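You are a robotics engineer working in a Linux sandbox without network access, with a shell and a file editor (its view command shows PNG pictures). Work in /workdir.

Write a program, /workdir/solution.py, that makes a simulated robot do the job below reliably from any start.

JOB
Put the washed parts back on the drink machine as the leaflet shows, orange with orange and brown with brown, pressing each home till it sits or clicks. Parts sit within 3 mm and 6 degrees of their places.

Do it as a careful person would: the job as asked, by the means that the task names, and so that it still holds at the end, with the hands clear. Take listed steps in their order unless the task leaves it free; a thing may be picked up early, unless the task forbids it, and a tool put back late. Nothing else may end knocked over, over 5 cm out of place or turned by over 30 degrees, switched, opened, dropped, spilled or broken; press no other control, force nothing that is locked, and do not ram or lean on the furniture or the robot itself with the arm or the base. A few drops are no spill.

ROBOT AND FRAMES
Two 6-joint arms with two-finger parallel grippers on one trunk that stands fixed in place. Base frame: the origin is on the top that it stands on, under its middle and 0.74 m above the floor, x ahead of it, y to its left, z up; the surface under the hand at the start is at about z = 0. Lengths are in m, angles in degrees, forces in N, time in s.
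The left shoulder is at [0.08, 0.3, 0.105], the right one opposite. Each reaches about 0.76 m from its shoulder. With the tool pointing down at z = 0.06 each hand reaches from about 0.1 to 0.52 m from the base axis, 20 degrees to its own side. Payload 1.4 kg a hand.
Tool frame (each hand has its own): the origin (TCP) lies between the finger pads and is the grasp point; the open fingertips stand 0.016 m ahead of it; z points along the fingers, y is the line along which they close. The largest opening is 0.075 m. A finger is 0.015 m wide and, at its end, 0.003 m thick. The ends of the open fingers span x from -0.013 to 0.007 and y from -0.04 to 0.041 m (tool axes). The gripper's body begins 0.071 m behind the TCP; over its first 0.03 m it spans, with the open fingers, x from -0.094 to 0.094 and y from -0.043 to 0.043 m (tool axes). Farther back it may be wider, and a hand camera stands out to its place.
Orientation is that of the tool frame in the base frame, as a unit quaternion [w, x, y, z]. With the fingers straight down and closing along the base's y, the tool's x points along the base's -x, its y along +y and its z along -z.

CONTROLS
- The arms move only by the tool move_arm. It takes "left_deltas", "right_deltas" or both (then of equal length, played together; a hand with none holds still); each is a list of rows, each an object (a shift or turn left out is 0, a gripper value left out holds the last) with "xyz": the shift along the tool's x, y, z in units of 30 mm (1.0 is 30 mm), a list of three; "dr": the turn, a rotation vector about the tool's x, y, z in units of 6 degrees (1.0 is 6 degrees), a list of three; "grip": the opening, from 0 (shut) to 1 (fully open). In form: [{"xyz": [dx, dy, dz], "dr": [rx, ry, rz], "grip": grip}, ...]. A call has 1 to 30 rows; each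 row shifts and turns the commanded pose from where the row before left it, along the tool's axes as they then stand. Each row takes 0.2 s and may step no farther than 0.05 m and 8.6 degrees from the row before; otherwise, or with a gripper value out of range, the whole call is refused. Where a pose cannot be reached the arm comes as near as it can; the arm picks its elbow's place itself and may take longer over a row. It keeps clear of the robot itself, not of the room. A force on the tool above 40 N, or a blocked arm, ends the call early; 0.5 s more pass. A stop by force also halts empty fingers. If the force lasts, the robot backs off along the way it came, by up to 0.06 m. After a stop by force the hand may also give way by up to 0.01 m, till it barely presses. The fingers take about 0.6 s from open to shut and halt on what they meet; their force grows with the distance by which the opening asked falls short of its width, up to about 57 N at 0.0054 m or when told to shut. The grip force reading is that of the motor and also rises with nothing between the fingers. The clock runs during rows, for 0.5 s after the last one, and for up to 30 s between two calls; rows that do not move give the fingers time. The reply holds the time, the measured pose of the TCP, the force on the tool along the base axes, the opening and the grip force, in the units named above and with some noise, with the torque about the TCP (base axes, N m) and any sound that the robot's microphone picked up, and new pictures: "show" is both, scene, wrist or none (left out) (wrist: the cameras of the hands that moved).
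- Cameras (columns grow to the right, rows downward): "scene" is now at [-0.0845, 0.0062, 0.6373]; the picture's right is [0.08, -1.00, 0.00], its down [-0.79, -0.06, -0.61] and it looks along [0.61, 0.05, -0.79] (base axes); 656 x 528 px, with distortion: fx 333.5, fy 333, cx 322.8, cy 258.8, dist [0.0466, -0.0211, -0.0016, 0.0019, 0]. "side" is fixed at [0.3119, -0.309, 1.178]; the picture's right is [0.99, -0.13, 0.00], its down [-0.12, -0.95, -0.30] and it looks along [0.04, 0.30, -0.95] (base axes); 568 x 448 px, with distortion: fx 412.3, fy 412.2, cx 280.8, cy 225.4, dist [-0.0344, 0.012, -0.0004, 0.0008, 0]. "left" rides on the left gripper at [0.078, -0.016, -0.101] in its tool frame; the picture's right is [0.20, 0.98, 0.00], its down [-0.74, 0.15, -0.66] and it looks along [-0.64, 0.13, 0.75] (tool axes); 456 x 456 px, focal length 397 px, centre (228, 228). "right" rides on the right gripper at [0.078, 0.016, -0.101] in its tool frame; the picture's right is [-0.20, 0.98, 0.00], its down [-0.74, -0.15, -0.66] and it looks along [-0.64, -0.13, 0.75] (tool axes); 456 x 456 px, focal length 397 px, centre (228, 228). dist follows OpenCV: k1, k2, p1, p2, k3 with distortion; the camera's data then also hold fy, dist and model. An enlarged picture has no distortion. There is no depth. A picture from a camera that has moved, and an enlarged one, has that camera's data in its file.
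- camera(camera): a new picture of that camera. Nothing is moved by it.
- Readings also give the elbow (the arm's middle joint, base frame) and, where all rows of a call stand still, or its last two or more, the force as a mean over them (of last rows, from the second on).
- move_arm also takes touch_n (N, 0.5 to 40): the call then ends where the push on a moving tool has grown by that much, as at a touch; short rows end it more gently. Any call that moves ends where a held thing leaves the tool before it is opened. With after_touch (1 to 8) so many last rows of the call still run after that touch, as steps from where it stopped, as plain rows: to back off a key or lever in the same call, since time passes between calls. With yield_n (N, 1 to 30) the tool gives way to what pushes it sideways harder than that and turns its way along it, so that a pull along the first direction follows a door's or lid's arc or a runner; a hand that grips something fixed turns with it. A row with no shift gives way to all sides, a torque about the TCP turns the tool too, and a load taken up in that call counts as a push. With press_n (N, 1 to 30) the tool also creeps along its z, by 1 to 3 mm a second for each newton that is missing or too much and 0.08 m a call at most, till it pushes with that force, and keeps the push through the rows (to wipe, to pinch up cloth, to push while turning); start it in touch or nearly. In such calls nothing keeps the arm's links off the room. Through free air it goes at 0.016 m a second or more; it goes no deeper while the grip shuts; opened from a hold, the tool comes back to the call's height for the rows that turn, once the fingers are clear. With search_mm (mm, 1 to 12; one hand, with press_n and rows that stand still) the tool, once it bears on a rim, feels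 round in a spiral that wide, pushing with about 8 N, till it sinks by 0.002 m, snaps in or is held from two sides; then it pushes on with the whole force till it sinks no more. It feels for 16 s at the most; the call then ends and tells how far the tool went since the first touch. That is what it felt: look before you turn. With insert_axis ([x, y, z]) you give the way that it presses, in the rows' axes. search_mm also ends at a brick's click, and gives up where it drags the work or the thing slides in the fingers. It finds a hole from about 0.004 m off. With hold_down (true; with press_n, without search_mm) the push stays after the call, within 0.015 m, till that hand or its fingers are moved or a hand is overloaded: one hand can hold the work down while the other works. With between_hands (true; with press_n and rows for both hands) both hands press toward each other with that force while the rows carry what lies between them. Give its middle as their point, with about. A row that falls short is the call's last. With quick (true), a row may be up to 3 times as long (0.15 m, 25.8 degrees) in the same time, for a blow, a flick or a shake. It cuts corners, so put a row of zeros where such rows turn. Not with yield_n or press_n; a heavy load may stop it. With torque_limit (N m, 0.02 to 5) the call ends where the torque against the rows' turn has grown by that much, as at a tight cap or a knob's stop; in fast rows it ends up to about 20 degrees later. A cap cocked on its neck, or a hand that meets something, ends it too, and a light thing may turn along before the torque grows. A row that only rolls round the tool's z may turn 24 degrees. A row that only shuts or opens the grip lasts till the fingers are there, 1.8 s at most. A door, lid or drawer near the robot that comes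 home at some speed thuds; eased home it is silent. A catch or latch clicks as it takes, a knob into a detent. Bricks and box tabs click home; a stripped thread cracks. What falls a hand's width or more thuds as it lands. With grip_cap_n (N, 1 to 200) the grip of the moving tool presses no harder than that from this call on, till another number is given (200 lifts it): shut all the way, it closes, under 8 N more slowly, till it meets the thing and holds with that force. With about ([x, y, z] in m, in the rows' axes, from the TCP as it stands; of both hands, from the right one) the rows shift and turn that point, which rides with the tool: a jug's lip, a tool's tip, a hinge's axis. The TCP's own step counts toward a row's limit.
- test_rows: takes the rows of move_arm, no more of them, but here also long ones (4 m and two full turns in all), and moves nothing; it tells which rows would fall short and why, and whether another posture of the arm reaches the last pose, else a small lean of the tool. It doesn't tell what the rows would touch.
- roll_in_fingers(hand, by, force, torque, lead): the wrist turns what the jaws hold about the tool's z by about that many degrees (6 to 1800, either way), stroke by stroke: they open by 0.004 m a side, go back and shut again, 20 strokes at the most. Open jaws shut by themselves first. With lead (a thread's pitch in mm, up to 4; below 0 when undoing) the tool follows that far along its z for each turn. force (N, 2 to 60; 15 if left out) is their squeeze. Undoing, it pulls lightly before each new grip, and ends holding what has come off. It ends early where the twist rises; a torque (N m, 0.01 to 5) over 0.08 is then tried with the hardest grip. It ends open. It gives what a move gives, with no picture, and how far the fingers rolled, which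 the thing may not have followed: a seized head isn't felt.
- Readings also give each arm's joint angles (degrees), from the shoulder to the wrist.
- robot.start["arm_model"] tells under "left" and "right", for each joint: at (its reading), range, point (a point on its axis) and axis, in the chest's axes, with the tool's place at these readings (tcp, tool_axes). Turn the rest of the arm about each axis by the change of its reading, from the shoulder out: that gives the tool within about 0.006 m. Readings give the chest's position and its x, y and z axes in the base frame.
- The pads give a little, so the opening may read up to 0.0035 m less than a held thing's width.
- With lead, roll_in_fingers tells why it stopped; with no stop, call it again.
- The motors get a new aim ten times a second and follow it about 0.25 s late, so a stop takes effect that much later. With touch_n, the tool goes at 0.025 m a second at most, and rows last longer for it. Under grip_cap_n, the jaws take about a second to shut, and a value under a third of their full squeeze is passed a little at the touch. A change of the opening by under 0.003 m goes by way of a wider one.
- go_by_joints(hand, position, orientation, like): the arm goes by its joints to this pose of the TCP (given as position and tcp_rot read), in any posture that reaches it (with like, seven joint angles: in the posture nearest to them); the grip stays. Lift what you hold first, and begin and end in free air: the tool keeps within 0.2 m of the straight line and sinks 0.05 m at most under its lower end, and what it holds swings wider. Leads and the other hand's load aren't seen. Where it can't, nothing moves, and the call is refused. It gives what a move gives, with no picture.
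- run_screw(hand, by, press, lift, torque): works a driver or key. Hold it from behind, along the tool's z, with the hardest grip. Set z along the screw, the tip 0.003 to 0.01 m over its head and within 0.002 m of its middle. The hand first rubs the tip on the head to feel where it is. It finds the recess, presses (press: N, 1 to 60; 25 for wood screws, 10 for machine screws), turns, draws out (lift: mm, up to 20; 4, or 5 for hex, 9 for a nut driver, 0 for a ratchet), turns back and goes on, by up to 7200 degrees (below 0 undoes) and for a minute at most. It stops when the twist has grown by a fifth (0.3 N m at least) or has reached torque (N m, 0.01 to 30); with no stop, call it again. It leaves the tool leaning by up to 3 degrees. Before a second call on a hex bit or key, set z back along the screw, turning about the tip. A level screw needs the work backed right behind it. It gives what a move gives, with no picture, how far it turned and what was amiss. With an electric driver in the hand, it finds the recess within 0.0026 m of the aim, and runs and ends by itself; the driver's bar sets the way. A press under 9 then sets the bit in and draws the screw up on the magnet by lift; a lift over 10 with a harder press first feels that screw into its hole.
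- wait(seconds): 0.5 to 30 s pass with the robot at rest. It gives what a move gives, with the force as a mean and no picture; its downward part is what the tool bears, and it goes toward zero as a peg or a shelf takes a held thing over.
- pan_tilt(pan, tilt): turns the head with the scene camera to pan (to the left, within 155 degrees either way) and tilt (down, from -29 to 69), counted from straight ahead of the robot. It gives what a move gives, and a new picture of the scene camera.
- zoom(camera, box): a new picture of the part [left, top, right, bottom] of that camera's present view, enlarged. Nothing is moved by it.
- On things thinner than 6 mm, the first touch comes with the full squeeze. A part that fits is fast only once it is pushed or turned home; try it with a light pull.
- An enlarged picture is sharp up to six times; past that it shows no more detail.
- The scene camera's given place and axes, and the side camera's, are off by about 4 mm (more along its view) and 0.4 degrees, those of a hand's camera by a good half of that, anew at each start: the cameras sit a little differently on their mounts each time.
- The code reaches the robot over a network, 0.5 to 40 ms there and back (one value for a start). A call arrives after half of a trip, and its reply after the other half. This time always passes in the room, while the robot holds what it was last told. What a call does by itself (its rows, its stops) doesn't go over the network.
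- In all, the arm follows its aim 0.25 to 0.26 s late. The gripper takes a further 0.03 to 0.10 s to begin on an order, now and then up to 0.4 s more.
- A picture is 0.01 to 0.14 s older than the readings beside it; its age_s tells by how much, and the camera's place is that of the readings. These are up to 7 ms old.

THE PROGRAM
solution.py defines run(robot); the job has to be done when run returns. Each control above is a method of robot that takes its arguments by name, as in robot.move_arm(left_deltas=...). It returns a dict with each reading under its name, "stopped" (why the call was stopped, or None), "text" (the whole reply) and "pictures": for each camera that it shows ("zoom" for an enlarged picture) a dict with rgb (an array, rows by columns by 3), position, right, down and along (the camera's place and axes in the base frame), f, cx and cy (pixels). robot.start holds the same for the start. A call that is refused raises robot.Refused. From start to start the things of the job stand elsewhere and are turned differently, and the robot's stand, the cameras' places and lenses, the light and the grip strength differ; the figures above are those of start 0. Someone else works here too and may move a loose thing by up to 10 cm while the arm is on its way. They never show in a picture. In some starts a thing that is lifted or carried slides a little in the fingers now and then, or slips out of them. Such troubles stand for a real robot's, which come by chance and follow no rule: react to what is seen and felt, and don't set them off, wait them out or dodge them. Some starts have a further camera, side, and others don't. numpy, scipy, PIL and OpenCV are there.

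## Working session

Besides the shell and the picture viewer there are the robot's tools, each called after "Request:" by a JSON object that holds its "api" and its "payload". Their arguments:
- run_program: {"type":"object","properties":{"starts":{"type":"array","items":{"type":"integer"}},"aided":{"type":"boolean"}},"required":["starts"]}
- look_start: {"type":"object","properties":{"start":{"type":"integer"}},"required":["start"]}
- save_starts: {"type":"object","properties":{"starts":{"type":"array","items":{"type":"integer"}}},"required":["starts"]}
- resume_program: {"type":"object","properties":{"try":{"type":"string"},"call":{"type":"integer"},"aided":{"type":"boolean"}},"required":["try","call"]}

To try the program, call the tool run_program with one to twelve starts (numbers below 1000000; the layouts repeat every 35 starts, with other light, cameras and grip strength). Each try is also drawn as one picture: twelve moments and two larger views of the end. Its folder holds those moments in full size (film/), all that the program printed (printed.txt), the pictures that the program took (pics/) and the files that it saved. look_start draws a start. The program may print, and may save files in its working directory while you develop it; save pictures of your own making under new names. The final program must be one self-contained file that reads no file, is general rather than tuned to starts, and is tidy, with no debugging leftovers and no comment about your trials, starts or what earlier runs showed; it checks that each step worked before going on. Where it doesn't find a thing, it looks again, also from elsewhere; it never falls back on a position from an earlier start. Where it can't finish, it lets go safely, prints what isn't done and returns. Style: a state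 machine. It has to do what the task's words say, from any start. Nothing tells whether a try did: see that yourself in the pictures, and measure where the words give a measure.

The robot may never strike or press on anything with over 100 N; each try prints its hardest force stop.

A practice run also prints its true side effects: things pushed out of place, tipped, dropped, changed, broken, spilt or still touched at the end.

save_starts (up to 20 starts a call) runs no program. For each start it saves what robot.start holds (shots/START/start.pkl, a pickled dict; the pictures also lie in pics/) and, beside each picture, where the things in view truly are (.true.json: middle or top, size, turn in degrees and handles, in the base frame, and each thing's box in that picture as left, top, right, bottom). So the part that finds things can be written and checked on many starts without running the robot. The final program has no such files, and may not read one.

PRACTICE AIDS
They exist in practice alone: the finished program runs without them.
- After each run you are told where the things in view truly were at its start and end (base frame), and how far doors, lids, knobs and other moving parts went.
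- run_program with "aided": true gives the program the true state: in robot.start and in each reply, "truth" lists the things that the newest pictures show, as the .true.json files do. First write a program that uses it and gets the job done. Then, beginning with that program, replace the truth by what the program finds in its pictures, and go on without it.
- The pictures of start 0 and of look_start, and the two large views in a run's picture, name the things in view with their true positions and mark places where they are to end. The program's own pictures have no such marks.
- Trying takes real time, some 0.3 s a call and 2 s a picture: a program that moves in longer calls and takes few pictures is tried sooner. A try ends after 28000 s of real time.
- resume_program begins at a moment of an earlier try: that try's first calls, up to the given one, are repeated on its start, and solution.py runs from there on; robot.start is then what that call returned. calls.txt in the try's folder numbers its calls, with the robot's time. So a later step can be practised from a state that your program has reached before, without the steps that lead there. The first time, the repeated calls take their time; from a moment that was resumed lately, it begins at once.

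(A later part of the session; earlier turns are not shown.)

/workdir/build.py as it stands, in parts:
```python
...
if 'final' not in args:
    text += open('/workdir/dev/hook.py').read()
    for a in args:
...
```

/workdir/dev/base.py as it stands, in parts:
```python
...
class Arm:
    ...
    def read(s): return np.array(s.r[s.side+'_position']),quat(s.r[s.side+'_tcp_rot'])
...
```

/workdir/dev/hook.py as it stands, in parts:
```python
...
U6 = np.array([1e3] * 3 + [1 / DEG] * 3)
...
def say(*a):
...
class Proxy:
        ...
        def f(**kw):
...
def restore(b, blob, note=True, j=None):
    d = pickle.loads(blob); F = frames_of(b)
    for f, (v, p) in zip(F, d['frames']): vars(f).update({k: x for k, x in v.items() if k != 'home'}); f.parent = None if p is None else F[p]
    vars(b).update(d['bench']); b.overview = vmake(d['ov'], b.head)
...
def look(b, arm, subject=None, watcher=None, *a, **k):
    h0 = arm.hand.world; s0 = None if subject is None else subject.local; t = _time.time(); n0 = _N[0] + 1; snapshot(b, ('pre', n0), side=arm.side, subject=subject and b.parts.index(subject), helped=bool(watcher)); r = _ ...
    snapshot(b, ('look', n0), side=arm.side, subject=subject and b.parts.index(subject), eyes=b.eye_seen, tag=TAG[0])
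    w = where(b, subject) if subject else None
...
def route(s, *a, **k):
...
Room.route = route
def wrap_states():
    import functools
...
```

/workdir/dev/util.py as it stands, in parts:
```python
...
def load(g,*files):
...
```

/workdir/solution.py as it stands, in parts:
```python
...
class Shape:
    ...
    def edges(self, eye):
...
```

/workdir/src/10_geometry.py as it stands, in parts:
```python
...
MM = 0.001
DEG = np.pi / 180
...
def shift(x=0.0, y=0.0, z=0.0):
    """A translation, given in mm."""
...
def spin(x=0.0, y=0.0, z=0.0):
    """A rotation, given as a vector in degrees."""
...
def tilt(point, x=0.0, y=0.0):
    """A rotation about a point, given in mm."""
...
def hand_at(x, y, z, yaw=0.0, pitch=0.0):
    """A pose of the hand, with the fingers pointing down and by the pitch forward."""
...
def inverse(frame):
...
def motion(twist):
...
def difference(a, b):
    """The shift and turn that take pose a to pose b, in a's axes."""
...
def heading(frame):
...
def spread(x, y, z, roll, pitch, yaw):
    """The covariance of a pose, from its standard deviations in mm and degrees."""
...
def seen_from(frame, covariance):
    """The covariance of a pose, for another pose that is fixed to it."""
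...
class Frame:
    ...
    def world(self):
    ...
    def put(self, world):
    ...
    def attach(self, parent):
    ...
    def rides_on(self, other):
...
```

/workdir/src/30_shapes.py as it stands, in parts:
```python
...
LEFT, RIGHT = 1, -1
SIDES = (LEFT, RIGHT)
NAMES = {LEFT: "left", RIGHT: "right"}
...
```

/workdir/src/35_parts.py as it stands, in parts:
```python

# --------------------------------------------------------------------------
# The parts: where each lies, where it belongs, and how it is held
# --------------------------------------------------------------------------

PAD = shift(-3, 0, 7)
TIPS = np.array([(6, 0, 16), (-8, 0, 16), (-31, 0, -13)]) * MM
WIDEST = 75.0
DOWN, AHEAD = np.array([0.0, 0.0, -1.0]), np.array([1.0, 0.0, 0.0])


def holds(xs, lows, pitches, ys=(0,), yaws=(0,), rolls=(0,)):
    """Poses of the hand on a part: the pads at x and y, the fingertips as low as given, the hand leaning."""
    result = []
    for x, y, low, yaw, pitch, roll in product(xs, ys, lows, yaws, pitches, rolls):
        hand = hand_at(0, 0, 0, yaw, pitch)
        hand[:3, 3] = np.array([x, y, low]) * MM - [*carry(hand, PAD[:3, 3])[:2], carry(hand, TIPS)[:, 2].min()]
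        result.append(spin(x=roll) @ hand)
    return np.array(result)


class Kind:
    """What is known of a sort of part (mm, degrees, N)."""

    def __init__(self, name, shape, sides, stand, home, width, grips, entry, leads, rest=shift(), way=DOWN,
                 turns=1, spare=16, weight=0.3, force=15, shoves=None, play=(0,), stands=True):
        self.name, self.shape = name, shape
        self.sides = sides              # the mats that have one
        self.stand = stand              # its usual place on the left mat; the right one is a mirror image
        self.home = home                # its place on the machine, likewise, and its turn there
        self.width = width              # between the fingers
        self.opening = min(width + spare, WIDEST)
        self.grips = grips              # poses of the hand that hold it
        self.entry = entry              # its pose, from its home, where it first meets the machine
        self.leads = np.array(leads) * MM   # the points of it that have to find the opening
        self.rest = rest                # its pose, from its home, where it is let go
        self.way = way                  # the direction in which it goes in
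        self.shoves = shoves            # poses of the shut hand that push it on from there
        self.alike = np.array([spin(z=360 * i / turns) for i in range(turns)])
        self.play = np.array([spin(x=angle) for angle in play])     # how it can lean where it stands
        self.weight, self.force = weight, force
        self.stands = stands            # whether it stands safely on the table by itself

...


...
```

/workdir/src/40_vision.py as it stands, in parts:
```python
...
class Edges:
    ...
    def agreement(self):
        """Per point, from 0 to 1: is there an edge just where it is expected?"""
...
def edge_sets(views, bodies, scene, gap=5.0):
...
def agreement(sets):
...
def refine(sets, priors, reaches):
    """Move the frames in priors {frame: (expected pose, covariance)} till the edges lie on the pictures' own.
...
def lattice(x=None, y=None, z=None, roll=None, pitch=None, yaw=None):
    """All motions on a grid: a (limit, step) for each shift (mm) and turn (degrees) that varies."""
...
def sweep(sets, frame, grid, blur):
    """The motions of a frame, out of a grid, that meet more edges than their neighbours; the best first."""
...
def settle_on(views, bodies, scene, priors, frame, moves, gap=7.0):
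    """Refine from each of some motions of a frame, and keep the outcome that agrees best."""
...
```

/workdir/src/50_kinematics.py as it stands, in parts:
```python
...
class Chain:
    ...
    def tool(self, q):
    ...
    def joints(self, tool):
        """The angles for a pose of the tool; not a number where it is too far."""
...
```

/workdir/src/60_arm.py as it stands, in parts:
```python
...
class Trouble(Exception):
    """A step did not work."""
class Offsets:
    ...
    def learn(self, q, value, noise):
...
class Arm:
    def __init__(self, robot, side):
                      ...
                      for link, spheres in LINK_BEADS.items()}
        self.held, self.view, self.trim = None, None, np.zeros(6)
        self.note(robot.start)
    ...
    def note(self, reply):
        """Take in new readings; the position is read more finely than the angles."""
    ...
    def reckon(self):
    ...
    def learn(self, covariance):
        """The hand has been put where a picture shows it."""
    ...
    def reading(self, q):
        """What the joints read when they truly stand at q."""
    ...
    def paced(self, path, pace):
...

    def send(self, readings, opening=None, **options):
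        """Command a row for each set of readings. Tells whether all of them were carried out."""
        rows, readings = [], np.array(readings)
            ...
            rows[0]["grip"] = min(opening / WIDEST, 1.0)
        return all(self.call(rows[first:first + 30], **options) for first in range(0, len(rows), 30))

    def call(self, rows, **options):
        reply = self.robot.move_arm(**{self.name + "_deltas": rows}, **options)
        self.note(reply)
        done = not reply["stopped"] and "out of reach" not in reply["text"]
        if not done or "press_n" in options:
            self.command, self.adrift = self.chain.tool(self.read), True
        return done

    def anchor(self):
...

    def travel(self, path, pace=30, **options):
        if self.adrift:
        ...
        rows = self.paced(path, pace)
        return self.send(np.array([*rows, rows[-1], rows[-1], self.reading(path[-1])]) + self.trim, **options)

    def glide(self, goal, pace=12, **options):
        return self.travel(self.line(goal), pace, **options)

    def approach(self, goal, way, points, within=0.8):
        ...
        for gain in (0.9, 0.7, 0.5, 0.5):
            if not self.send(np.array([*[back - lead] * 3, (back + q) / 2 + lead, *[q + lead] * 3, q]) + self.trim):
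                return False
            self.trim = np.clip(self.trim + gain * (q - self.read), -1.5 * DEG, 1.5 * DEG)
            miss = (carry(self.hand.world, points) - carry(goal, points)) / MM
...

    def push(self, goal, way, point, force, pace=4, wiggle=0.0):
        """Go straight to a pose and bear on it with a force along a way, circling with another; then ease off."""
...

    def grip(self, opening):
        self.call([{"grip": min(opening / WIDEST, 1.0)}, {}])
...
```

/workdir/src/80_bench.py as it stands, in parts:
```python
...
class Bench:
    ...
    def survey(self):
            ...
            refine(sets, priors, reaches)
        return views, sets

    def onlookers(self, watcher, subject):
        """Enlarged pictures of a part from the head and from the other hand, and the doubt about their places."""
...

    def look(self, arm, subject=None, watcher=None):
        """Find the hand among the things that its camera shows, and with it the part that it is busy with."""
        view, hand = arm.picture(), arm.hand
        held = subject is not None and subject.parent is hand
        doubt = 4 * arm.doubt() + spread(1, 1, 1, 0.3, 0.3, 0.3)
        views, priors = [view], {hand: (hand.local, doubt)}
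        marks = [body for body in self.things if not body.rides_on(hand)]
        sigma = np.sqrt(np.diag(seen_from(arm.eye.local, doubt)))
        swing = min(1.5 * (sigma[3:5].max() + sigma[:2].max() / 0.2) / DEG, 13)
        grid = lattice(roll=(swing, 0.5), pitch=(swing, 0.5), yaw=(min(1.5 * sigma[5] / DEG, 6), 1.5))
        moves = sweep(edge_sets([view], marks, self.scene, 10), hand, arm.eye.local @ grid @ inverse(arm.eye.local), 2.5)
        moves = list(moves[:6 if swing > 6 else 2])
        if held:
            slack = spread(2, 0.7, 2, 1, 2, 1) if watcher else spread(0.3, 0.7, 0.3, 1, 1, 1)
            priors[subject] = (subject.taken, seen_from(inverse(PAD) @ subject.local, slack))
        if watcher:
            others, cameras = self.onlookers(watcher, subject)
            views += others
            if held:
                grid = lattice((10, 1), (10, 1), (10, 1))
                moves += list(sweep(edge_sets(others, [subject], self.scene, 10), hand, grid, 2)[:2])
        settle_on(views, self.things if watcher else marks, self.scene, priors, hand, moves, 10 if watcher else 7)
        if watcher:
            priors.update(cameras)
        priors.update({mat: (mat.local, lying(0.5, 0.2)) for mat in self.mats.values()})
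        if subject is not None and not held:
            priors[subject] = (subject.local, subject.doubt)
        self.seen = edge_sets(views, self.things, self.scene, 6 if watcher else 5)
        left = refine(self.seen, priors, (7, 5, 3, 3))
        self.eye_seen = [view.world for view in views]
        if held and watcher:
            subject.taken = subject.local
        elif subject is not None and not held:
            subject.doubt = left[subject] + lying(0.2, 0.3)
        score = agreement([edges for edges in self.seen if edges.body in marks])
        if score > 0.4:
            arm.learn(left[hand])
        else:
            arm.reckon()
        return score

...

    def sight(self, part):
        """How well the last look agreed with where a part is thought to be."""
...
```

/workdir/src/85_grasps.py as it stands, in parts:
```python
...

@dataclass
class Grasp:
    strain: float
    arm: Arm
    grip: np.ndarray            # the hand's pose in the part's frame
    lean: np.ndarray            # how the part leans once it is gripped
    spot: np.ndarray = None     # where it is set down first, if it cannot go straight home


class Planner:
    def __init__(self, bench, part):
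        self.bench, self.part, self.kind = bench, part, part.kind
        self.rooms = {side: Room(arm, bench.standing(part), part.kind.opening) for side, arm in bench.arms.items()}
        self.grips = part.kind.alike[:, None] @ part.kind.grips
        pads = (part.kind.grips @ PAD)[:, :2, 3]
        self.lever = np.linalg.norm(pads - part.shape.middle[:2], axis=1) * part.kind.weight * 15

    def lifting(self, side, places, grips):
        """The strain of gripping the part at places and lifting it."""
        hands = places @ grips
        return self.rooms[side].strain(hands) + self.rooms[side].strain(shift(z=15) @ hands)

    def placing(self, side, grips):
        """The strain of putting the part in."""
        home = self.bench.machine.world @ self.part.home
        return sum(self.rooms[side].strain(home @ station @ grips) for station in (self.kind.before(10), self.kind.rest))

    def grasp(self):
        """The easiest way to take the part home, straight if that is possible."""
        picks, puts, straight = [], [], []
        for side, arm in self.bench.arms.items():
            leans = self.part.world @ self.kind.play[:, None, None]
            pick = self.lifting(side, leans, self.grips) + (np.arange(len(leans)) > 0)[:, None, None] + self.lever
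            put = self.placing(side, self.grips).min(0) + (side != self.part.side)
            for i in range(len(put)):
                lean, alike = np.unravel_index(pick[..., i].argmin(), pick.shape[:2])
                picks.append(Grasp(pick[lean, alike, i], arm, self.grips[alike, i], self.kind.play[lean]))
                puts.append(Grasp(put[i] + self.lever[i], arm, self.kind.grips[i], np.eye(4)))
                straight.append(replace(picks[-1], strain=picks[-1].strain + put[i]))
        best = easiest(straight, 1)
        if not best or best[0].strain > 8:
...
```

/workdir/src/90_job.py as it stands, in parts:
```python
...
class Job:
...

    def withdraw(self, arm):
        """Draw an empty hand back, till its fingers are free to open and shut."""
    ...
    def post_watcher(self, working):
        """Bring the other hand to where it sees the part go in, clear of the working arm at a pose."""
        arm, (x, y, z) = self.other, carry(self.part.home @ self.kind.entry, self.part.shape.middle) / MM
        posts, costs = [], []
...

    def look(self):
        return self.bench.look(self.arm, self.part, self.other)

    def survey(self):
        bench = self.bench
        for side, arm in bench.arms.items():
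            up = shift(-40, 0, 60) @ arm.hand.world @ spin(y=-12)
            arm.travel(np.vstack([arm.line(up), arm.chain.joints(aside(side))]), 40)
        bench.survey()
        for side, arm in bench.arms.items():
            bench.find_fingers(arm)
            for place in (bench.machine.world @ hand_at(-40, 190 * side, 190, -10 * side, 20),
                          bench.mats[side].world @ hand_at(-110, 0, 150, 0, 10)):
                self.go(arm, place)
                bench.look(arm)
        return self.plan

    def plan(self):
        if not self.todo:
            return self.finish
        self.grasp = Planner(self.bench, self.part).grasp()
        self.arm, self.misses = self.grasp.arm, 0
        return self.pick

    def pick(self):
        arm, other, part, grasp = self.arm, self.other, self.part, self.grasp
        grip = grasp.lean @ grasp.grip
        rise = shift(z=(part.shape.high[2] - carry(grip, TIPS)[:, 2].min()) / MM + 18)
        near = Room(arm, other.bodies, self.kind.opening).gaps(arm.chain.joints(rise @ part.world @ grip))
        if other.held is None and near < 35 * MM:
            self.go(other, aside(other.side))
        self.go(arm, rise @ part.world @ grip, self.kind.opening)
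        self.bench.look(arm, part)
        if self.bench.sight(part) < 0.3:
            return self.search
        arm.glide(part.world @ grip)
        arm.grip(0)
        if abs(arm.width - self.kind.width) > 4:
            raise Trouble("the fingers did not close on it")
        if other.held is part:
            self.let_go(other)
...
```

```bash
cd /workdir; python3 - <<'E'
import pickle
D=pickle.load(open('/workdir/runs/018_start5/calls.pkl','rb'))
c=[c for c in D['calls'] if c[2].get('n')==98][0]
print(c[2].keys()); print(c[2]['text'][-300:]); print({k:v for k,v in c[2].items() if 'heard' in k or 'sound' in k})
E
cat dev/dry.py
```

```text
dict_keys(['stopped', 'text', 'time', 'left_position', 'left_tcp_rot', 'left_force', 'left_mean force', 'left_ft_torque', 'left_width', 'left_finger_force', 'left_joint angles', 'left_elbow', 'right_position', 'right_tcp_rot', 'right_force', 'right_mean force', 'right_ft_torque', 'right_width', 'right_finger_force', 'right_joint angles', 'right_elbow', "left joints allow a turn about the tool's z of", 'chest position', 'chest axes', 'head pan, tilt', 'heard', 'pictures', 'n'])
 [60.6, -37.6, 0.0, 108.2, 58.8, 83.5, -4.8]
right_elbow: [-0.0098, -0.4212, 0.3135]
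left joints allow a turn about the tool's z of: [130.0, -110.0]
chest position: [-0.0001, -0.0002, 0.105]
chest axes: [[1.0, 0.0, 0.0001], [0.0, 1.0, 0.0], [-0.0001, 0.0, 1.0]]
head pan, tilt: [0.0, 52.1]
heard: pop
{'heard': 'pop'}
"""dry run of the whole job with a perfect robot: planning only"""
import os;os.environ['OMP_NUM_THREADS']=os.environ['OPENBLAS_NUM_THREADS']='1'
exec(open('/workdir/dev/sim.py').read())
NOTE=[];ROWS=[0]
def moved(a,q,opening=None):
    if np.isnan(q).any(): raise Trouble('nan')
    if a.chain.leeway(q)<1: NOTE.append('LEE%d'%a.chain.leeway(q))
    put_arm(a,a.chain.tool(q),a.width if opening is None else opening);return True
def travel(a,path,pace=30,opening=None,**k): ROWS[0]+=len(a.paced(path,pace))+6;return moved(a,path[-1],opening)
Arm.travel=travel
Arm.approach=Arm.push=lambda a,goal,*x,**k: moved(a,a.chain.joints(goal))
Arm.ease=lambda a: True
Arm.grip=lambda a,o,*x: moved(a,a.q,o or (J.kind.width if J.todo else 0))
Bench.look=Bench.sight=Bench.find_fingers=lambda *a,**k: 1.0
Bench.survey=lambda b: None
_route=Room.route
def route(s,g):
    t=time.time();r=_route(s,g);t=time.time()-t
    if t>2: NOTE.append('%s:%s:%.0fs'%(J.todo and J.part.title,STATE.__name__,t))
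    return r
Room.route=route
if os.path.exists('/workdir/dev/dry_more.py'): exec(open('/workdir/dev/dry_more.py').read())
for n in map(int,sys.argv[1:]):
    b=bench(n);J=Job(b.robot);J.bench=b;J.todo=list(b.parts);STATE=J.survey;NOTE.clear();t0=time.time();ROWS[0]=0
    while STATE:
        try:
            if STATE.__name__=='set_down': NOTE.append('stage:'+J.part.title)
            STATE=STATE()
        except Trouble as e:
            NOTE.append('FAIL %s %s: %s'%(J.todo and J.part.title,STATE.__name__,e))
            if not J.todo: break
            p=J.todo.pop(0);p.parent=b.machine;p.local=p.home;STATE=J.plan
            for s,a in b.arms.items(): a.held=None;put_arm(a,aside(s))
    print(n,'%.0fs'%(time.time()-t0),'travel %.0fs'%(ROWS[0]*.2),NOTE,flush=True)
```

```bash
cd /workdir && cp -r src old/src_ctx5a && python3 - <<'E'
def sub(p, *pairs):
    s=open(p).read()
    for a,b in pairs:
        assert s.count(a)==1,(p,a,s.count(a))
        s=s.replace(a,b)
    open(p,'w').write(s)

s=open('src/35_parts.py').read()
head=s[:s.index('class Kind:')]
open('src/35_parts.py','w').write(head+'''@dataclass
class Gate:
    """Where a part meets an opening on its way home."""
    place: np.ndarray           # the part's pose there, from its home
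    leads: list                 # the points of it (mm) that have to find the opening
    loose: str = "xy"           # the axes along which it is wiggled to find it


@dataclass
class Kind:
    """What is known of a sort of part (mm, degrees, N)."""
    name: str
    shape: callable
    stand: tuple                # its usual place on the left mat; the right one is a mirror image
    home: tuple                 # its place on the machine, likewise, and its turn there
    width: float                # between the fingers
    grips: np.ndarray           # poses of the hand that hold it
    gates: list
    sides: tuple = SIDES        # the mats that have one
    seat: str = None            # the part that it goes on, if not the machine itself
    turns: int = 1              # in how many turns about the upright it looks the same
    spare: float = 16           # how much wider than it the fingers open
    weight: float = 0.3
    force: float = 15           # that presses it home
    clicks: bool = False
    level: bool = False         # whether it goes in from the front, not from above
    rest: np.ndarray = None     # its pose, from its home, where it is let go
    shoves: np.ndarray = None   # poses of the shut hand that push it on from there
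    play: tuple = (0,)          # how it can lean where it stands
    stands: bool = True         # whether it stands safely on the table by itself

    def __post_init__(self):
        self.way = AHEAD if self.level else DOWN
        self.rest = np.eye(4) if self.rest is None else self.rest
        self.opening = min(self.width + self.spare, WIDEST)
        self.alike = np.array([spin(z=360 * i / self.turns) for i in range(self.turns)])
        self.leans = np.array([spin(x=angle) for angle in self.play])

    def before(self, distance, gate=0):
        """Its pose so far before a gate."""
        return shift(*-distance * self.way) @ self.gates[gate].place


ROUND = 24
NOSE_UP = tilt((-43.6, 0, 0), y=-10)
KINDS = [
    Kind("pan", pan_shape, (140, -8, 8), (-11.2, 0, 8, 0), 2.4,
         holds([-46.3], [4.5], range(0, 41, 10), range(-60, 61, 20), (90, -90)),
         [Gate(shift(-107, 0, 3), [(47.5, -95, 0), (47.5, 95, 0)], "y")],
         sides=(LEFT,), turns=2, spare=14, force=6, level=True, rest=shift(-45),
         shoves=holds([-57], [3], (40, 45, 50), (-20, 0, 20), range(-45, 46, 15), (-15, 0, 15))),
    Kind("grille", grille_shape, (140, 22, 8), (-11.2, 0, 18.2, 0), 2.8, holds((-33, -20, 0, 20), [7], range(0, 51, 5)),
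         [Gate(shift(3, 0, 7.2) @ NOSE_UP, [(-43.6, -91, 0), (-43.6, 91, 0)], "y")],
         sides=(RIGHT,), seat="pan", turns=2, spare=12, force=4, rest=NOSE_UP),
    Kind("nozzle", nozzle_shape, (-140, 57, 9), (0, 50, 104.2, 0), 26.6, holds([0], [22.5], range(0, 46, 5)),
         [Gate(shift(z=20.6), [(0, 0, 0)])], turns=ROUND, force=20, clicks=True),
    Kind("funnel", funnel_shape, (-140, -10, 9), (0, 50, 129, 0), 53.8, holds([0], [22], range(0, 46, 5)),
         [Gate(shift(z=7), [(0, 0, 0)])], seat="nozzle", turns=ROUND),
    Kind("trap", trap_shape, (-135, -93, 8), (0, 50, 160.5, 0), 53.8, holds([0], [6], range(0, 46, 5)),
         [Gate(shift(z=5), [(0, 0, 0)])], seat="funnel", turns=ROUND),
    Kind("canister", canister_shape, (0, 0, 8), (86.3, 50, 172.2, 0), 56, holds([10], (45, 58), range(10, 61, 5)),
         [Gate(shift(z=6.3), [(-40, 0, 0), (70, 0, 0)])], spare=19, weight=2, clicks=True),
    Kind("auger", auger_shape, (0, -73, 23), (77, 50, 195.5, 0), 14.8,
         holds((-20, -5, 10), [-5], range(10, 51, 10), rolls=(-15, 0, 15)), [Gate(shift(-137), [(75, 0, 0)], "yz")],
         seat="canister", spare=14, force=6, clicks=True, level=True, rest=shift(-70),
         shoves=holds([-84], [-5], (50, 60, 70), yaws=(-30, -15, 0, 15, 30))),
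    Kind("chute", chute_shape, (-138, 130, 8), (16.4, 50, 178.9, 0), 40.8, holds((-15, -7), (14, 26), range(-25, 61, 5)),
         [Gate(shift(z=38.3), [(-5, 0, 0), (10, 0, 0)], "y"), Gate(shift(z=9.4), [(14.8, 0, 29)], "x")],
         seat="canister", clicks=True),
    Kind("lid", lid_shape, (5, 97, 8), (101, 50, 247, 0), 13.8, holds((-14, 0), (10, 13), range(0, 56, 5)),
         [Gate(shift(z=5), [(-50, 0, 0), (50, 0, 0)])], seat="canister", turns=2),
    Kind("panel", panel_shape, (25, -113, 8), (-38.2, 0, 124.6, -90), 5,
         holds((-85, -75, 30, 60, 85), [40], range(0, 61, 10)), [Gate(shift(z=35.4), [(-100, 0, 0), (100, 0, 0)])],
         sides=(RIGHT,), spare=10, weight=0.6, force=6, play=(0, -6, 6), stands=False),
]


class Part(Body):
    def __init__(self, kind, side, mat):
        mirror = np.array([1, side, 1])
        super().__init__(kind.name, kind.shape(side), shift(*kind.stand * mirror), mat)
        self.kind, self.side = kind, side
        self.doubt = spread(2, 2, 0.05, 0.02, 0.02, 3)
        self.taken = None       # its pose in the hand, as last made sure of
        self.home = shift(*kind.home[:3] * mirror) @ spin(z=kind.home[3])
        self.title = f"{NAMES[side]} {kind.name}" if len(kind.sides) > 1 else kind.name
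''')
sub('src/85_grasps.py',('self.kind.play[:, None, None]','self.kind.leans[:, None, None]'),('self.kind.play[lean]','self.kind.leans[lean]'))

sub('src/60_arm.py',
('self.held, self.view, self.trim = None, None, np.zeros(6)','self.held, self.view, self.trim, self.clicked = None, None, np.zeros(6), False'),
('''"""Command a row for each set of readings. Tells whether all of them were carried out."""''','''"""Command a row for each set of readings."""'''),
('def send(self, readings, opening=None, **options):','def send(self, readings, opening=None):'),
('''        return all(self.call(rows[first:first + 30], **options) for first in range(0, len(rows), 30))

    def call(self, rows, **options):
        reply = self.robot.move_arm(**{self.name + "_deltas": rows}, **options)
        self.note(reply)
        done = not reply["stopped"] and "out of reach" not in reply["text"]
        if not done or "press_n" in options:
            self.command, self.adrift = self.chain.tool(self.read), True
        return done
''','''        for first in range(0, len(rows), 30):
            self.call(rows[first:first + 30])

    def call(self, rows):
        reply = self.robot.move_arm(**{self.name + "_deltas": rows})
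        self.note(reply)
        self.clicked |= any(sound in str(reply.get("heard")) for sound in ("snap", "pop", "click"))
        if reply["stopped"] or "out of reach" in reply["text"]:
            self.command, self.adrift = self.chain.tool(self.read), True
            raise Trouble(reply["stopped"] or "the pose is out of reach")
'''),
('def travel(self, path, pace=30, **options):','def travel(self, path, pace=30, opening=None):'),
('return self.send(np.array([*rows, rows[-1], rows[-1], self.reading(path[-1])]) + self.trim, **options)','self.send(np.array([*rows, rows[-1], rows[-1], self.reading(path[-1])]) + self.trim, opening)'),
('''    def glide(self, goal, pace=12, **options):
        return self.travel(self.line(goal), pace, **options)''','''    def glide(self, goal, pace=12):
        self.travel(self.line(goal), pace)'''),
('''            if not self.send(np.array([*[back - lead] * 3, (back + q) / 2 + lead, *[q + lead] * 3, q]) + self.trim):
                return False
''','''            self.send(np.array([*[back - lead] * 3, (back + q) / 2 + lead, *[q + lead] * 3, q]) + self.trim)
'''),
('''                break
        return True
''','''                return
'''),
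)
s=open('src/60_arm.py').read()
a=s.index('    def push(self');b=s.index('    def grip(self')
s=s[:a]+'''    def feel(self, goal, across, point, force=3):
        """Go straight to a pose just past a touch, and wiggle there along one or two axes."""
        path = self.line(goal)
        rows, q = self.paced(path, 4), self.reading(path[-1])
        for i in range(1, 24):
            swing = np.array([np.sin(i * np.pi / 4), np.cos(i * np.pi / 4)])[:len(across)] @ across
            rows.append(rows[-i] + self.yielding(q, force * min(i / 8, (23 - i) / 8, 1) * swing, point))
        self.send(np.array([*rows, q]) + self.trim)

    def push(self, goal, way, point, force, pace=4):
        """Go straight to a pose, bear on it with a force along a way, and ease off."""
        path = self.line(goal)
        rows, q = self.paced(path, pace), self.reading(path[-1])
        rows += [q + self.yielding(q, force * share * way, point) for share in (0.2, 0.4, 0.6, 0.8, 1, 1, 1, 0.5)]
        self.send(np.array([*rows, q]) + self.trim)
        self.send([self.read + self.trim] * 2)

'''+s[b:]
open('src/60_arm.py','w').write(s)

s=open('src/80_bench.py').read()
a=s.index('    def look(self');b=s.index('    def sight(self')
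s=s[:a]+'''    def look(self, arm, subject=None, watcher=None):
        """Find the hand among the things that its camera shows, and with it the part that it is busy with."""
        view, hand = arm.picture(), arm.hand
        held = subject is not None and subject.parent is hand
        doubt = 4 * arm.doubt() + spread(1, 1, 1, 0.3, 0.3, 0.3)
        views, priors = [view], {hand: (hand.local, doubt)}
        marks = [body for body in self.things if not body.rides_on(hand)]
        sigma = np.sqrt(np.diag(seen_from(arm.eye.local, doubt)))
        swing = min(1.5 * (sigma[3:5].max() + sigma[:2].max() / 0.2) / DEG, 13)
        grid = lattice(roll=(swing, 0.5), pitch=(swing, 0.5), yaw=(min(1.5 * sigma[5] / DEG, 6), 1.5))
        moves = sweep(edge_sets([view], marks, self.scene, 10), hand, arm.eye.local @ grid @ inverse(arm.eye.local), 2.5)
        moves = list(moves[:6 if swing > 6 else 2])
        if held:
            slack = spread(2, 0.7, 2, 1, 2, 1) if watcher else spread(0.3, 0.7, 0.3, 1, 1, 1)
            priors[subject] = (subject.taken, seen_from(inverse(PAD) @ subject.local, slack))
        if watcher:
            others, cameras = self.onlookers(watcher, subject)
            views += others
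            if held:
                grid = lattice((10, 1), (10, 1), (10, 1))
                moves += list(sweep(edge_sets(others, [subject], self.scene, 10), hand, grid, 2)[:2])
        settle_on(views, self.things if watcher else marks, self.scene, priors, hand, moves, 10 if watcher else 7)
        if watcher:
            priors.update(cameras)
        priors.update({mat: (mat.local, lying(0.5, 0.2)) for mat in self.mats.values()})
        if subject is not None and not held:
            priors[subject] = (subject.local, subject.doubt)
        left = self.fit(views, priors)
        if held and self.sight(subject) < 0.55 and self.find_in_hand(views, subject):
            priors[subject] = (subject.taken, priors[subject][1])
            left = self.fit(views, priors)
        if held and watcher:
            subject.taken = subject.local
        elif subject is not None and not held:
            subject.doubt = left[subject] + lying(0.2, 0.3)
        score = agreement([edges for edges in self.seen if edges.body in marks])
        if score > 0.4:
            arm.learn(left[hand])
        else:
            arm.reckon()
        return score

    def fit(self, views, priors):
        self.seen = edge_sets(views, self.things, self.scene, 4.5 + len(views) / 2)
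        return refine(self.seen, priors, (7, 5, 3, 3))

    def find_in_hand(self, views, part):
        """Whether a held part is found to have slid between the fingers."""
        before, score, pad = part.local, self.sight(part), inverse(part.local) @ PAD
        grid = pad @ lattice((12, 1.5), None, (12, 1.5), pitch=(21, 1.5)) @ inverse(pad)
        moves = sweep(edge_sets(views, [part], self.scene, 10), part, grid, 2.5)
        priors = {part: (part.local, seen_from(inverse(pad), spread(8, 0.7, 8, 2, 12, 2)))}
        slid = settle_on(views, [part], self.scene, priors, part, moves[:3]) > score + 0.12
        part.local = part.taken = part.local if slid else before
        return slid

    def search(self, part):
        """Put a part that has been moved where the head's camera shows it best; tells how well that agrees."""
        views = [self.zoom(part.middle, 3)]
        grid = lattice((114, 3), (114, 3), yaw=None if part.kind.turns == ROUND else (24, 6))
        moves = sweep(edge_sets(views, [part], [self.table, part], 7), part, grid, 2.5)
        priors = {part: (part.local, spread(200, 200, 2, 0.1, 0.1, 30))}
        score = settle_on(views, [part], self.scene, priors, part, [np.eye(4), *moves[:8]], 5)
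        self.seen = edge_sets(views, [part], self.scene)
        part.doubt = spread(4, 4, 2, 0.1, 0.1, 4)
        return score

    def missing(self, parts):
        """Those of some parts that the last look should have shown and did not."""
        return [part for part in parts
                if sum(len(edges) for edges in self.seen if edges.body is part) > 30 and self.sight(part) < 0.25]

'''+s[b:]
s=s.replace('''        return views, sets

    def onlookers''','''        self.seen = sets

    def onlookers''')
open('src/80_bench.py','w').write(s)

s=open('src/90_job.py').read()
post=s[s.index('    def withdraw(self'):s.index('    def look(self)')].replace('self.kind.entry','self.kind.before(0)')
open('src/90_job.py','w').write('''

# --------------------------------------------------------------------------
# The job, as a state machine: each state does one step and names the next
# --------------------------------------------------------------------------

def aside(side):
    return hand_at(150, 470 * side, 190, 50 * side, 15)


def drawn_back(hand):
    return shift(z=15) @ hand @ shift(z=-20)


class Job:
    def __init__(self, robot):
        self.robot, self.bench = robot, Bench(robot)
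        self.todo = list(self.bench.parts)
        self.arm = self.grasp = None
        self.gate = self.misses = self.troubles = self.searches = 0

    def run(self, state=None):
        state = state or self.survey
        while state:
            try:
                state = state()
            except (Trouble, self.robot.Refused) as trouble:
                state = self.after(trouble)

    def after(self, trouble):
        self.troubles += 1
        return self.recover if self.troubles < 4 else None

    @property
    def part(self):
        return self.todo[0]

    @property
    def kind(self):
        return self.part.kind

    @property
    def other(self):
        return self.bench.arms[-self.arm.side]

    @property
    def home(self):
        return self.bench.machine.world @ self.part.home

    @property
    def way(self):
        return self.bench.machine.world[:3, :3] @ self.kind.way

    @property
    def leads(self):
        return np.array(self.kind.gates[self.gate].leads) * MM

    def before(self, distance):
        return self.kind.before(distance, self.gate)

    def carrying(self, station):
        """The hand's pose that brings the part to a pose relative to its home."""
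        return self.home @ station @ inverse(self.part.local)

    def off(self, station):
        """How far (mm) the part's leading points are from those of a pose: short of it, and beside the way."""
        miss = (carry(self.home @ station, self.leads) - carry(self.part.world, self.leads)) / MM
        return (miss @ self.way).max(), np.linalg.norm(np.cross(miss, self.way), axis=1).max()

    def holding(self):
        return self.arm.width > 0.6 and abs(self.arm.width - self.kind.width) < 4

    def go(self, arm, goal, opening=None):
        room = Room(arm, self.bench.obstacles(arm), arm.width if opening is None else opening, arm.held)
        arm.travel(room.route(arm.chain.joints(goal)), opening=opening)

'''+post+'''    def look(self):
        return self.bench.look(self.arm, self.part, self.other)

    def let_go(self, arm):
        part, arm.held = arm.held, None
        part.attach(self.bench.machine)
        arm.grip(self.kind.opening)
        self.withdraw(arm)

    def survey(self):
        bench = self.bench
        for side, arm in bench.arms.items():
            up = shift(-40, 0, 60) @ arm.hand.world @ spin(y=-12)
            arm.travel(np.vstack([arm.line(up), arm.chain.joints(aside(side))]), 40)
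        bench.survey()
        for part in bench.missing(self.todo):
            bench.search(part)
        for side, arm in bench.arms.items():
            bench.find_fingers(arm)
            for place in (bench.machine.world @ hand_at(-40, 190 * side, 190, -10 * side, 20),
                          bench.mats[side].world @ hand_at(-110, 0, 150, 0, 10)):
                self.go(arm, place)
                bench.look(arm)
        return self.plan

    def plan(self):
        if not self.todo:
            return self.finish
        self.grasp = Planner(self.bench, self.part).grasp()
        self.arm, self.gate, self.misses = self.grasp.arm, 0, 0
        return self.pick

    def pick(self):
        arm, other, part, grasp = self.arm, self.other, self.part, self.grasp
        grip = grasp.lean @ grasp.grip
        rise = shift(z=(part.shape.high[2] - carry(grip, TIPS)[:, 2].min()) / MM + 18)
        near = Room(arm, other.bodies, self.kind.opening).gaps(arm.chain.joints(rise @ part.world @ grip))
        if other.held is None and near < 35 * MM:
            self.go(other, aside(other.side))
        self.go(arm, rise @ part.world @ grip, self.kind.opening)
        self.bench.look(arm, part)
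        if self.bench.sight(part) < 0.3 or (not self.searches and self.bench.missing(self.todo)):
            return self.search
        arm.glide(part.world @ grip)
        arm.grip(0)
        if not self.holding():
            raise Trouble("the fingers did not close on it")
        if other.held is part:
            self.let_go(other)
        part.put(part.world @ grasp.lean)
        part.doubt = part.doubt + seen_from(inverse(grip), spread(0.1, 1.5, 0.1, 0.01, 0.01, 2))
        self.bench.look(arm, part)
        part.attach(arm.hand)
        arm.held, arm.clicked, part.taken = part, False, part.local
        room = Room(arm, [], 0)
        lift = next((mm for mm in (35, 25) if room.leeway(arm.chain.joints(shift(z=mm) @ arm.hand.world)) > 2), 15)
        arm.glide(shift(z=lift) @ arm.hand.world)
        self.bench.look(arm, part)
        return self.carry if grasp.spot is None else self.set_down

    def search(self):
        self.searches += 1
        if self.searches > 4:
            raise Trouble("it was not found")
        lost = {self.part, *self.bench.missing(self.todo)}
        for side, arm in self.bench.arms.items():
            if arm.held is None:
                self.go(arm, aside(side))
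        for part in lost:
            self.bench.search(part)
        return self.plan

    def set_down(self):
        arm, part = self.arm, self.part
        goal = self.grasp.spot @ inverse(part.local)
        self.go(self.other, aside(self.other.side))
        self.go(arm, shift(z=15) @ goal)
        self.bench.look(arm, part)
        arm.push(self.grasp.spot @ inverse(part.local), DOWN, carry(part.local, part.shape.middle), 3)
        self.bench.look(arm, part)
        part.doubt = spread(2, 2, 1, 0.5, 0.5, 2)
        if self.kind.stands:
            self.let_go(arm)
            part.put(shift(*part.world[:2, 3] / MM, self.grasp.spot[2, 3] / MM) @ spin(z=heading(part.world)))
            part.doubt = lying(2, 2)
        else:
            part.attach(self.bench.machine)
        return self.plan

    def carry(self):
        arm, part, kind = self.arm, self.part, self.kind
        strains = Planner(self.bench, part).placing(arm.side, kind.alike @ inverse(part.local))
        turned = inverse(kind.alike[strains.argmin()])
        part.local, part.taken, self.gate = part.local @ turned, part.taken @ turned, 0
        if arm.side != part.side:
            self.go(self.other, aside(self.other.side))
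            self.go(arm, self.carrying(self.before(15)))
        self.post_watcher(self.carrying(self.before(0)))
        self.go(arm, self.carrying(self.before(15)))
        self.look()
        return self.align

    def align(self):
        for _ in range(3):
            self.arm.approach(self.carrying(self.before(3)), self.way, carry(self.part.local, self.leads))
            self.look()
            if self.off(self.before(3))[1] < 1.3:
                break
        return self.enter

    def enter(self):
        across = self.bench.machine.world[:3, ["xyz".index(axis) for axis in self.kind.gates[self.gate].loose]].T
        self.arm.feel(self.carrying(self.before(-4.5)), across, carry(self.part.local, self.leads).mean(0))
        self.look()
        if self.off(self.before(0))[0] > -2:
            self.misses += 1
            if self.misses > 4:
                raise Trouble("it does not go in")
            return self.align
        if self.gate + 1 == len(self.kind.gates):
            return self.press
        self.gate += 1
        self.arm.glide(self.carrying(self.before(6)), 4)
        return self.align

    def press(self):
        kind, point = self.kind, carry(self.part.local, self.leads).mean(0)
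        for force in (kind.force, 1.5 * kind.force):
            self.arm.push(self.carrying(kind.rest), self.way, point, force)
            self.look()
            if self.off(kind.rest)[0] < (1.5 if kind.shoves is None else 8):
                if self.arm.clicked or not kind.clicks or kind.shoves is not None:
                    return self.release
        raise Trouble("it does not go all the way in")

    def release(self):
        self.let_go(self.arm)
        if self.kind.shoves is None:
            self.part.local = self.part.home
        self.part.doubt = spread(2, 2, 2, 2, 2, 2)
        self.look()
        return self.check if self.kind.shoves is None else self.shove

    def shove(self):
        arm, part, kind = self.arm, self.part, self.kind
        room = Room(arm, self.bench.obstacles(arm, part), 0)
        back = shift(*-10 * kind.way)
        strains = room.strain(part.world @ back @ kind.shoves) + room.strain(self.home @ kind.shoves)
        if not np.isfinite(strains.min()):
            raise Trouble("no finger reaches it")
        hand = kind.shoves[strains.argmin()]
        self.go(arm, drawn_back(part.world @ back @ hand), 0)
        self.look()
        arm.approach(part.world @ back @ hand, self.way, TIPS[:1], 1.5)
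        arm.push(self.home @ shift(*3 * kind.way) @ hand, self.way, TIPS[1], 15, pace=6)
        arm.glide(self.home @ shift(*-20 * kind.way) @ hand)
        part.local, part.doubt = part.home, spread(4, 2, 2, 2, 2, 2)
        self.withdraw(arm)
        self.look()
        return self.check

    def check(self):
        part = self.todo.pop(0)
        miss = difference(part.home, part.local)
        astray = motion(miss * [1, 1, 0, 0, 0, part.kind.turns != ROUND])
        for other in self.todo:
            if other.kind.seat == part.name and (other.side == part.side or len(part.kind.sides) == 1):
                other.home = part.home @ astray @ inverse(part.home) @ other.home
        self.troubles = self.searches = 0
        return self.plan

    def recover(self):
        arm = self.arm
        if arm.held is not None and self.holding():
            self.bench.look(arm, self.part)
            short, beside = self.off(self.before(0))
            if beside < 5 and short < 10:
                return self.press if short < -2 else self.align
            return self.carry if self.grasp.spot is None else self.set_down
        if arm.held is not None:
            self.let_go(arm)
        else:
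            arm.grip(self.kind.opening)
            self.withdraw(arm)
        return self.search

    def finish(self):
        for side, arm in self.bench.arms.items():
            self.go(arm, aside(side))


def run(robot):
    Job(robot).run()
''')
sub('dev/hook.py',("eyes=b.eye_seen","eyes=[v.world for v in {id(e.view): e.view for e in b.seen}.values()]"),
("def wrap_states():",'''_after = Job.after
def after(j, t): say('TROUBLE', repr(t), [f.name for f in traceback.extract_tb(t.__traceback__) if f.name != 'g'][1:]); return None if globals().get('STRICT') else _after(j, t)
Job.after = after
_fih = Bench.find_in_hand
def fih(b, views, part): s0 = part.local; k = b.sight(part); r = _fih(b, views, part); say('  in hand', '%.2f' % k, r, (difference(s0, part.local) * U6).round(1)); return r
Bench.find_in_hand = fih
def wrap_states():'''),
("if k != 'home'}); f.parent","if k != 'home' or 'NEWHOME' not in globals()}); f.parent"))
sub('dev/dry.py',("Arm.approach=Arm.push=","Arm.approach=Arm.push=Arm.feel="),("Bench.survey=lambda b: None","Bench.survey=lambda b: None\nBench.missing=lambda b,p: []\nArm.clicked=property(lambda a:True,lambda a,v:None)"))
E
python3 build.py 018:116 NEWHOME=1 STRICT=1
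```

```text
1917 lines
```

Request:
{"api": "resume_program", "payload": {"try": "018_start5", "call": 116}}

```text
start 5: the program ran to its end; ended at 494 s after 141 calls; force stops 0; side effects: none; picture: runs/021_start5/film.png
truly, at the start (base frame, m): mixing funnel middle [0.222, 0.303, 0.028], turned -89.0 degrees; steam trap middle [0.228, 0.22, 0.016], turned -89.0 degrees; auger middle [0.362, 0.241, 0.023], turned -89.0 degrees; mixing funnel middle [0.289, -0.258, 0.028], turned -83.0 degrees; steam trap middle [0.283, -0.175, 0.016], turned -83.0 degrees; auger middle [0.42, -0.178, 0.023], turned -83.0 degrees; drip pan middle [0.502, 0.307, 0.017], turned -89.0 degrees; drip grille middle [0.57, -0.255, 0.019], turned -83.0 degrees; front panel middle [0.44, -0.135, 0.036], turned 7.0 degrees; outlet nozzle middle [0.221, 0.37, 0.025], turned -89.0 degrees; orange canister middle [0.362, 0.314, 0.048], turned -89.0 degrees; powder chute middle [0.222, 0.443, 0.03], turned -89.0 degrees; canister lid middle [0.366, 0.411, 0.019], turned -89.0 degrees; outlet nozzle middle [0.297, -0.324, 0.025], turned -83.0 degrees; cocoa canister middle [0.429, -0.25, 0.048], turned -83.0 degrees; powder chute middle [0.308, -0.396, 0.03], turned -83.0 degrees
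truly, at the end (base frame, m): mixing funnel middle [0.222, 0.302, 0.028], turned -89.0 degrees; steam trap middle [0.228, 0.219, 0.016], turned -89.0 degrees; auger middle [0.365, 0.091, 0.196], turned -90.0 degrees; mixing funnel middle [0.289, -0.258, 0.028], turned -83.0 degrees; steam trap middle [0.283, -0.175, 0.016], turned -83.0 degrees; auger middle [0.42, -0.178, 0.023], turned -83.0 degrees; drip pan middle [0.502, 0.307, 0.017], turned -89.0 degrees; drip grille middle [0.57, -0.255, 0.019], turned -83.0 degrees; front panel middle [0.44, -0.135, 0.036], turned 7.0 degrees; outlet nozzle middle [0.221, 0.369, 0.025], turned -89.0 degrees; orange canister middle [0.375, 0.09, 0.212], turned -90.0 degrees; powder chute middle [0.305, 0.089, 0.202], turned -89.0 degrees; canister lid middle [0.389, 0.09, 0.258], turned -90.0 degrees; outlet nozzle middle [0.297, -0.324, 0.025], turned -83.0 degrees; cocoa canister middle [0.429, -0.25, 0.048], turned -83.0 degrees; powder chute middle [0.308, -0.396, 0.03], turned -83.0 degrees
```

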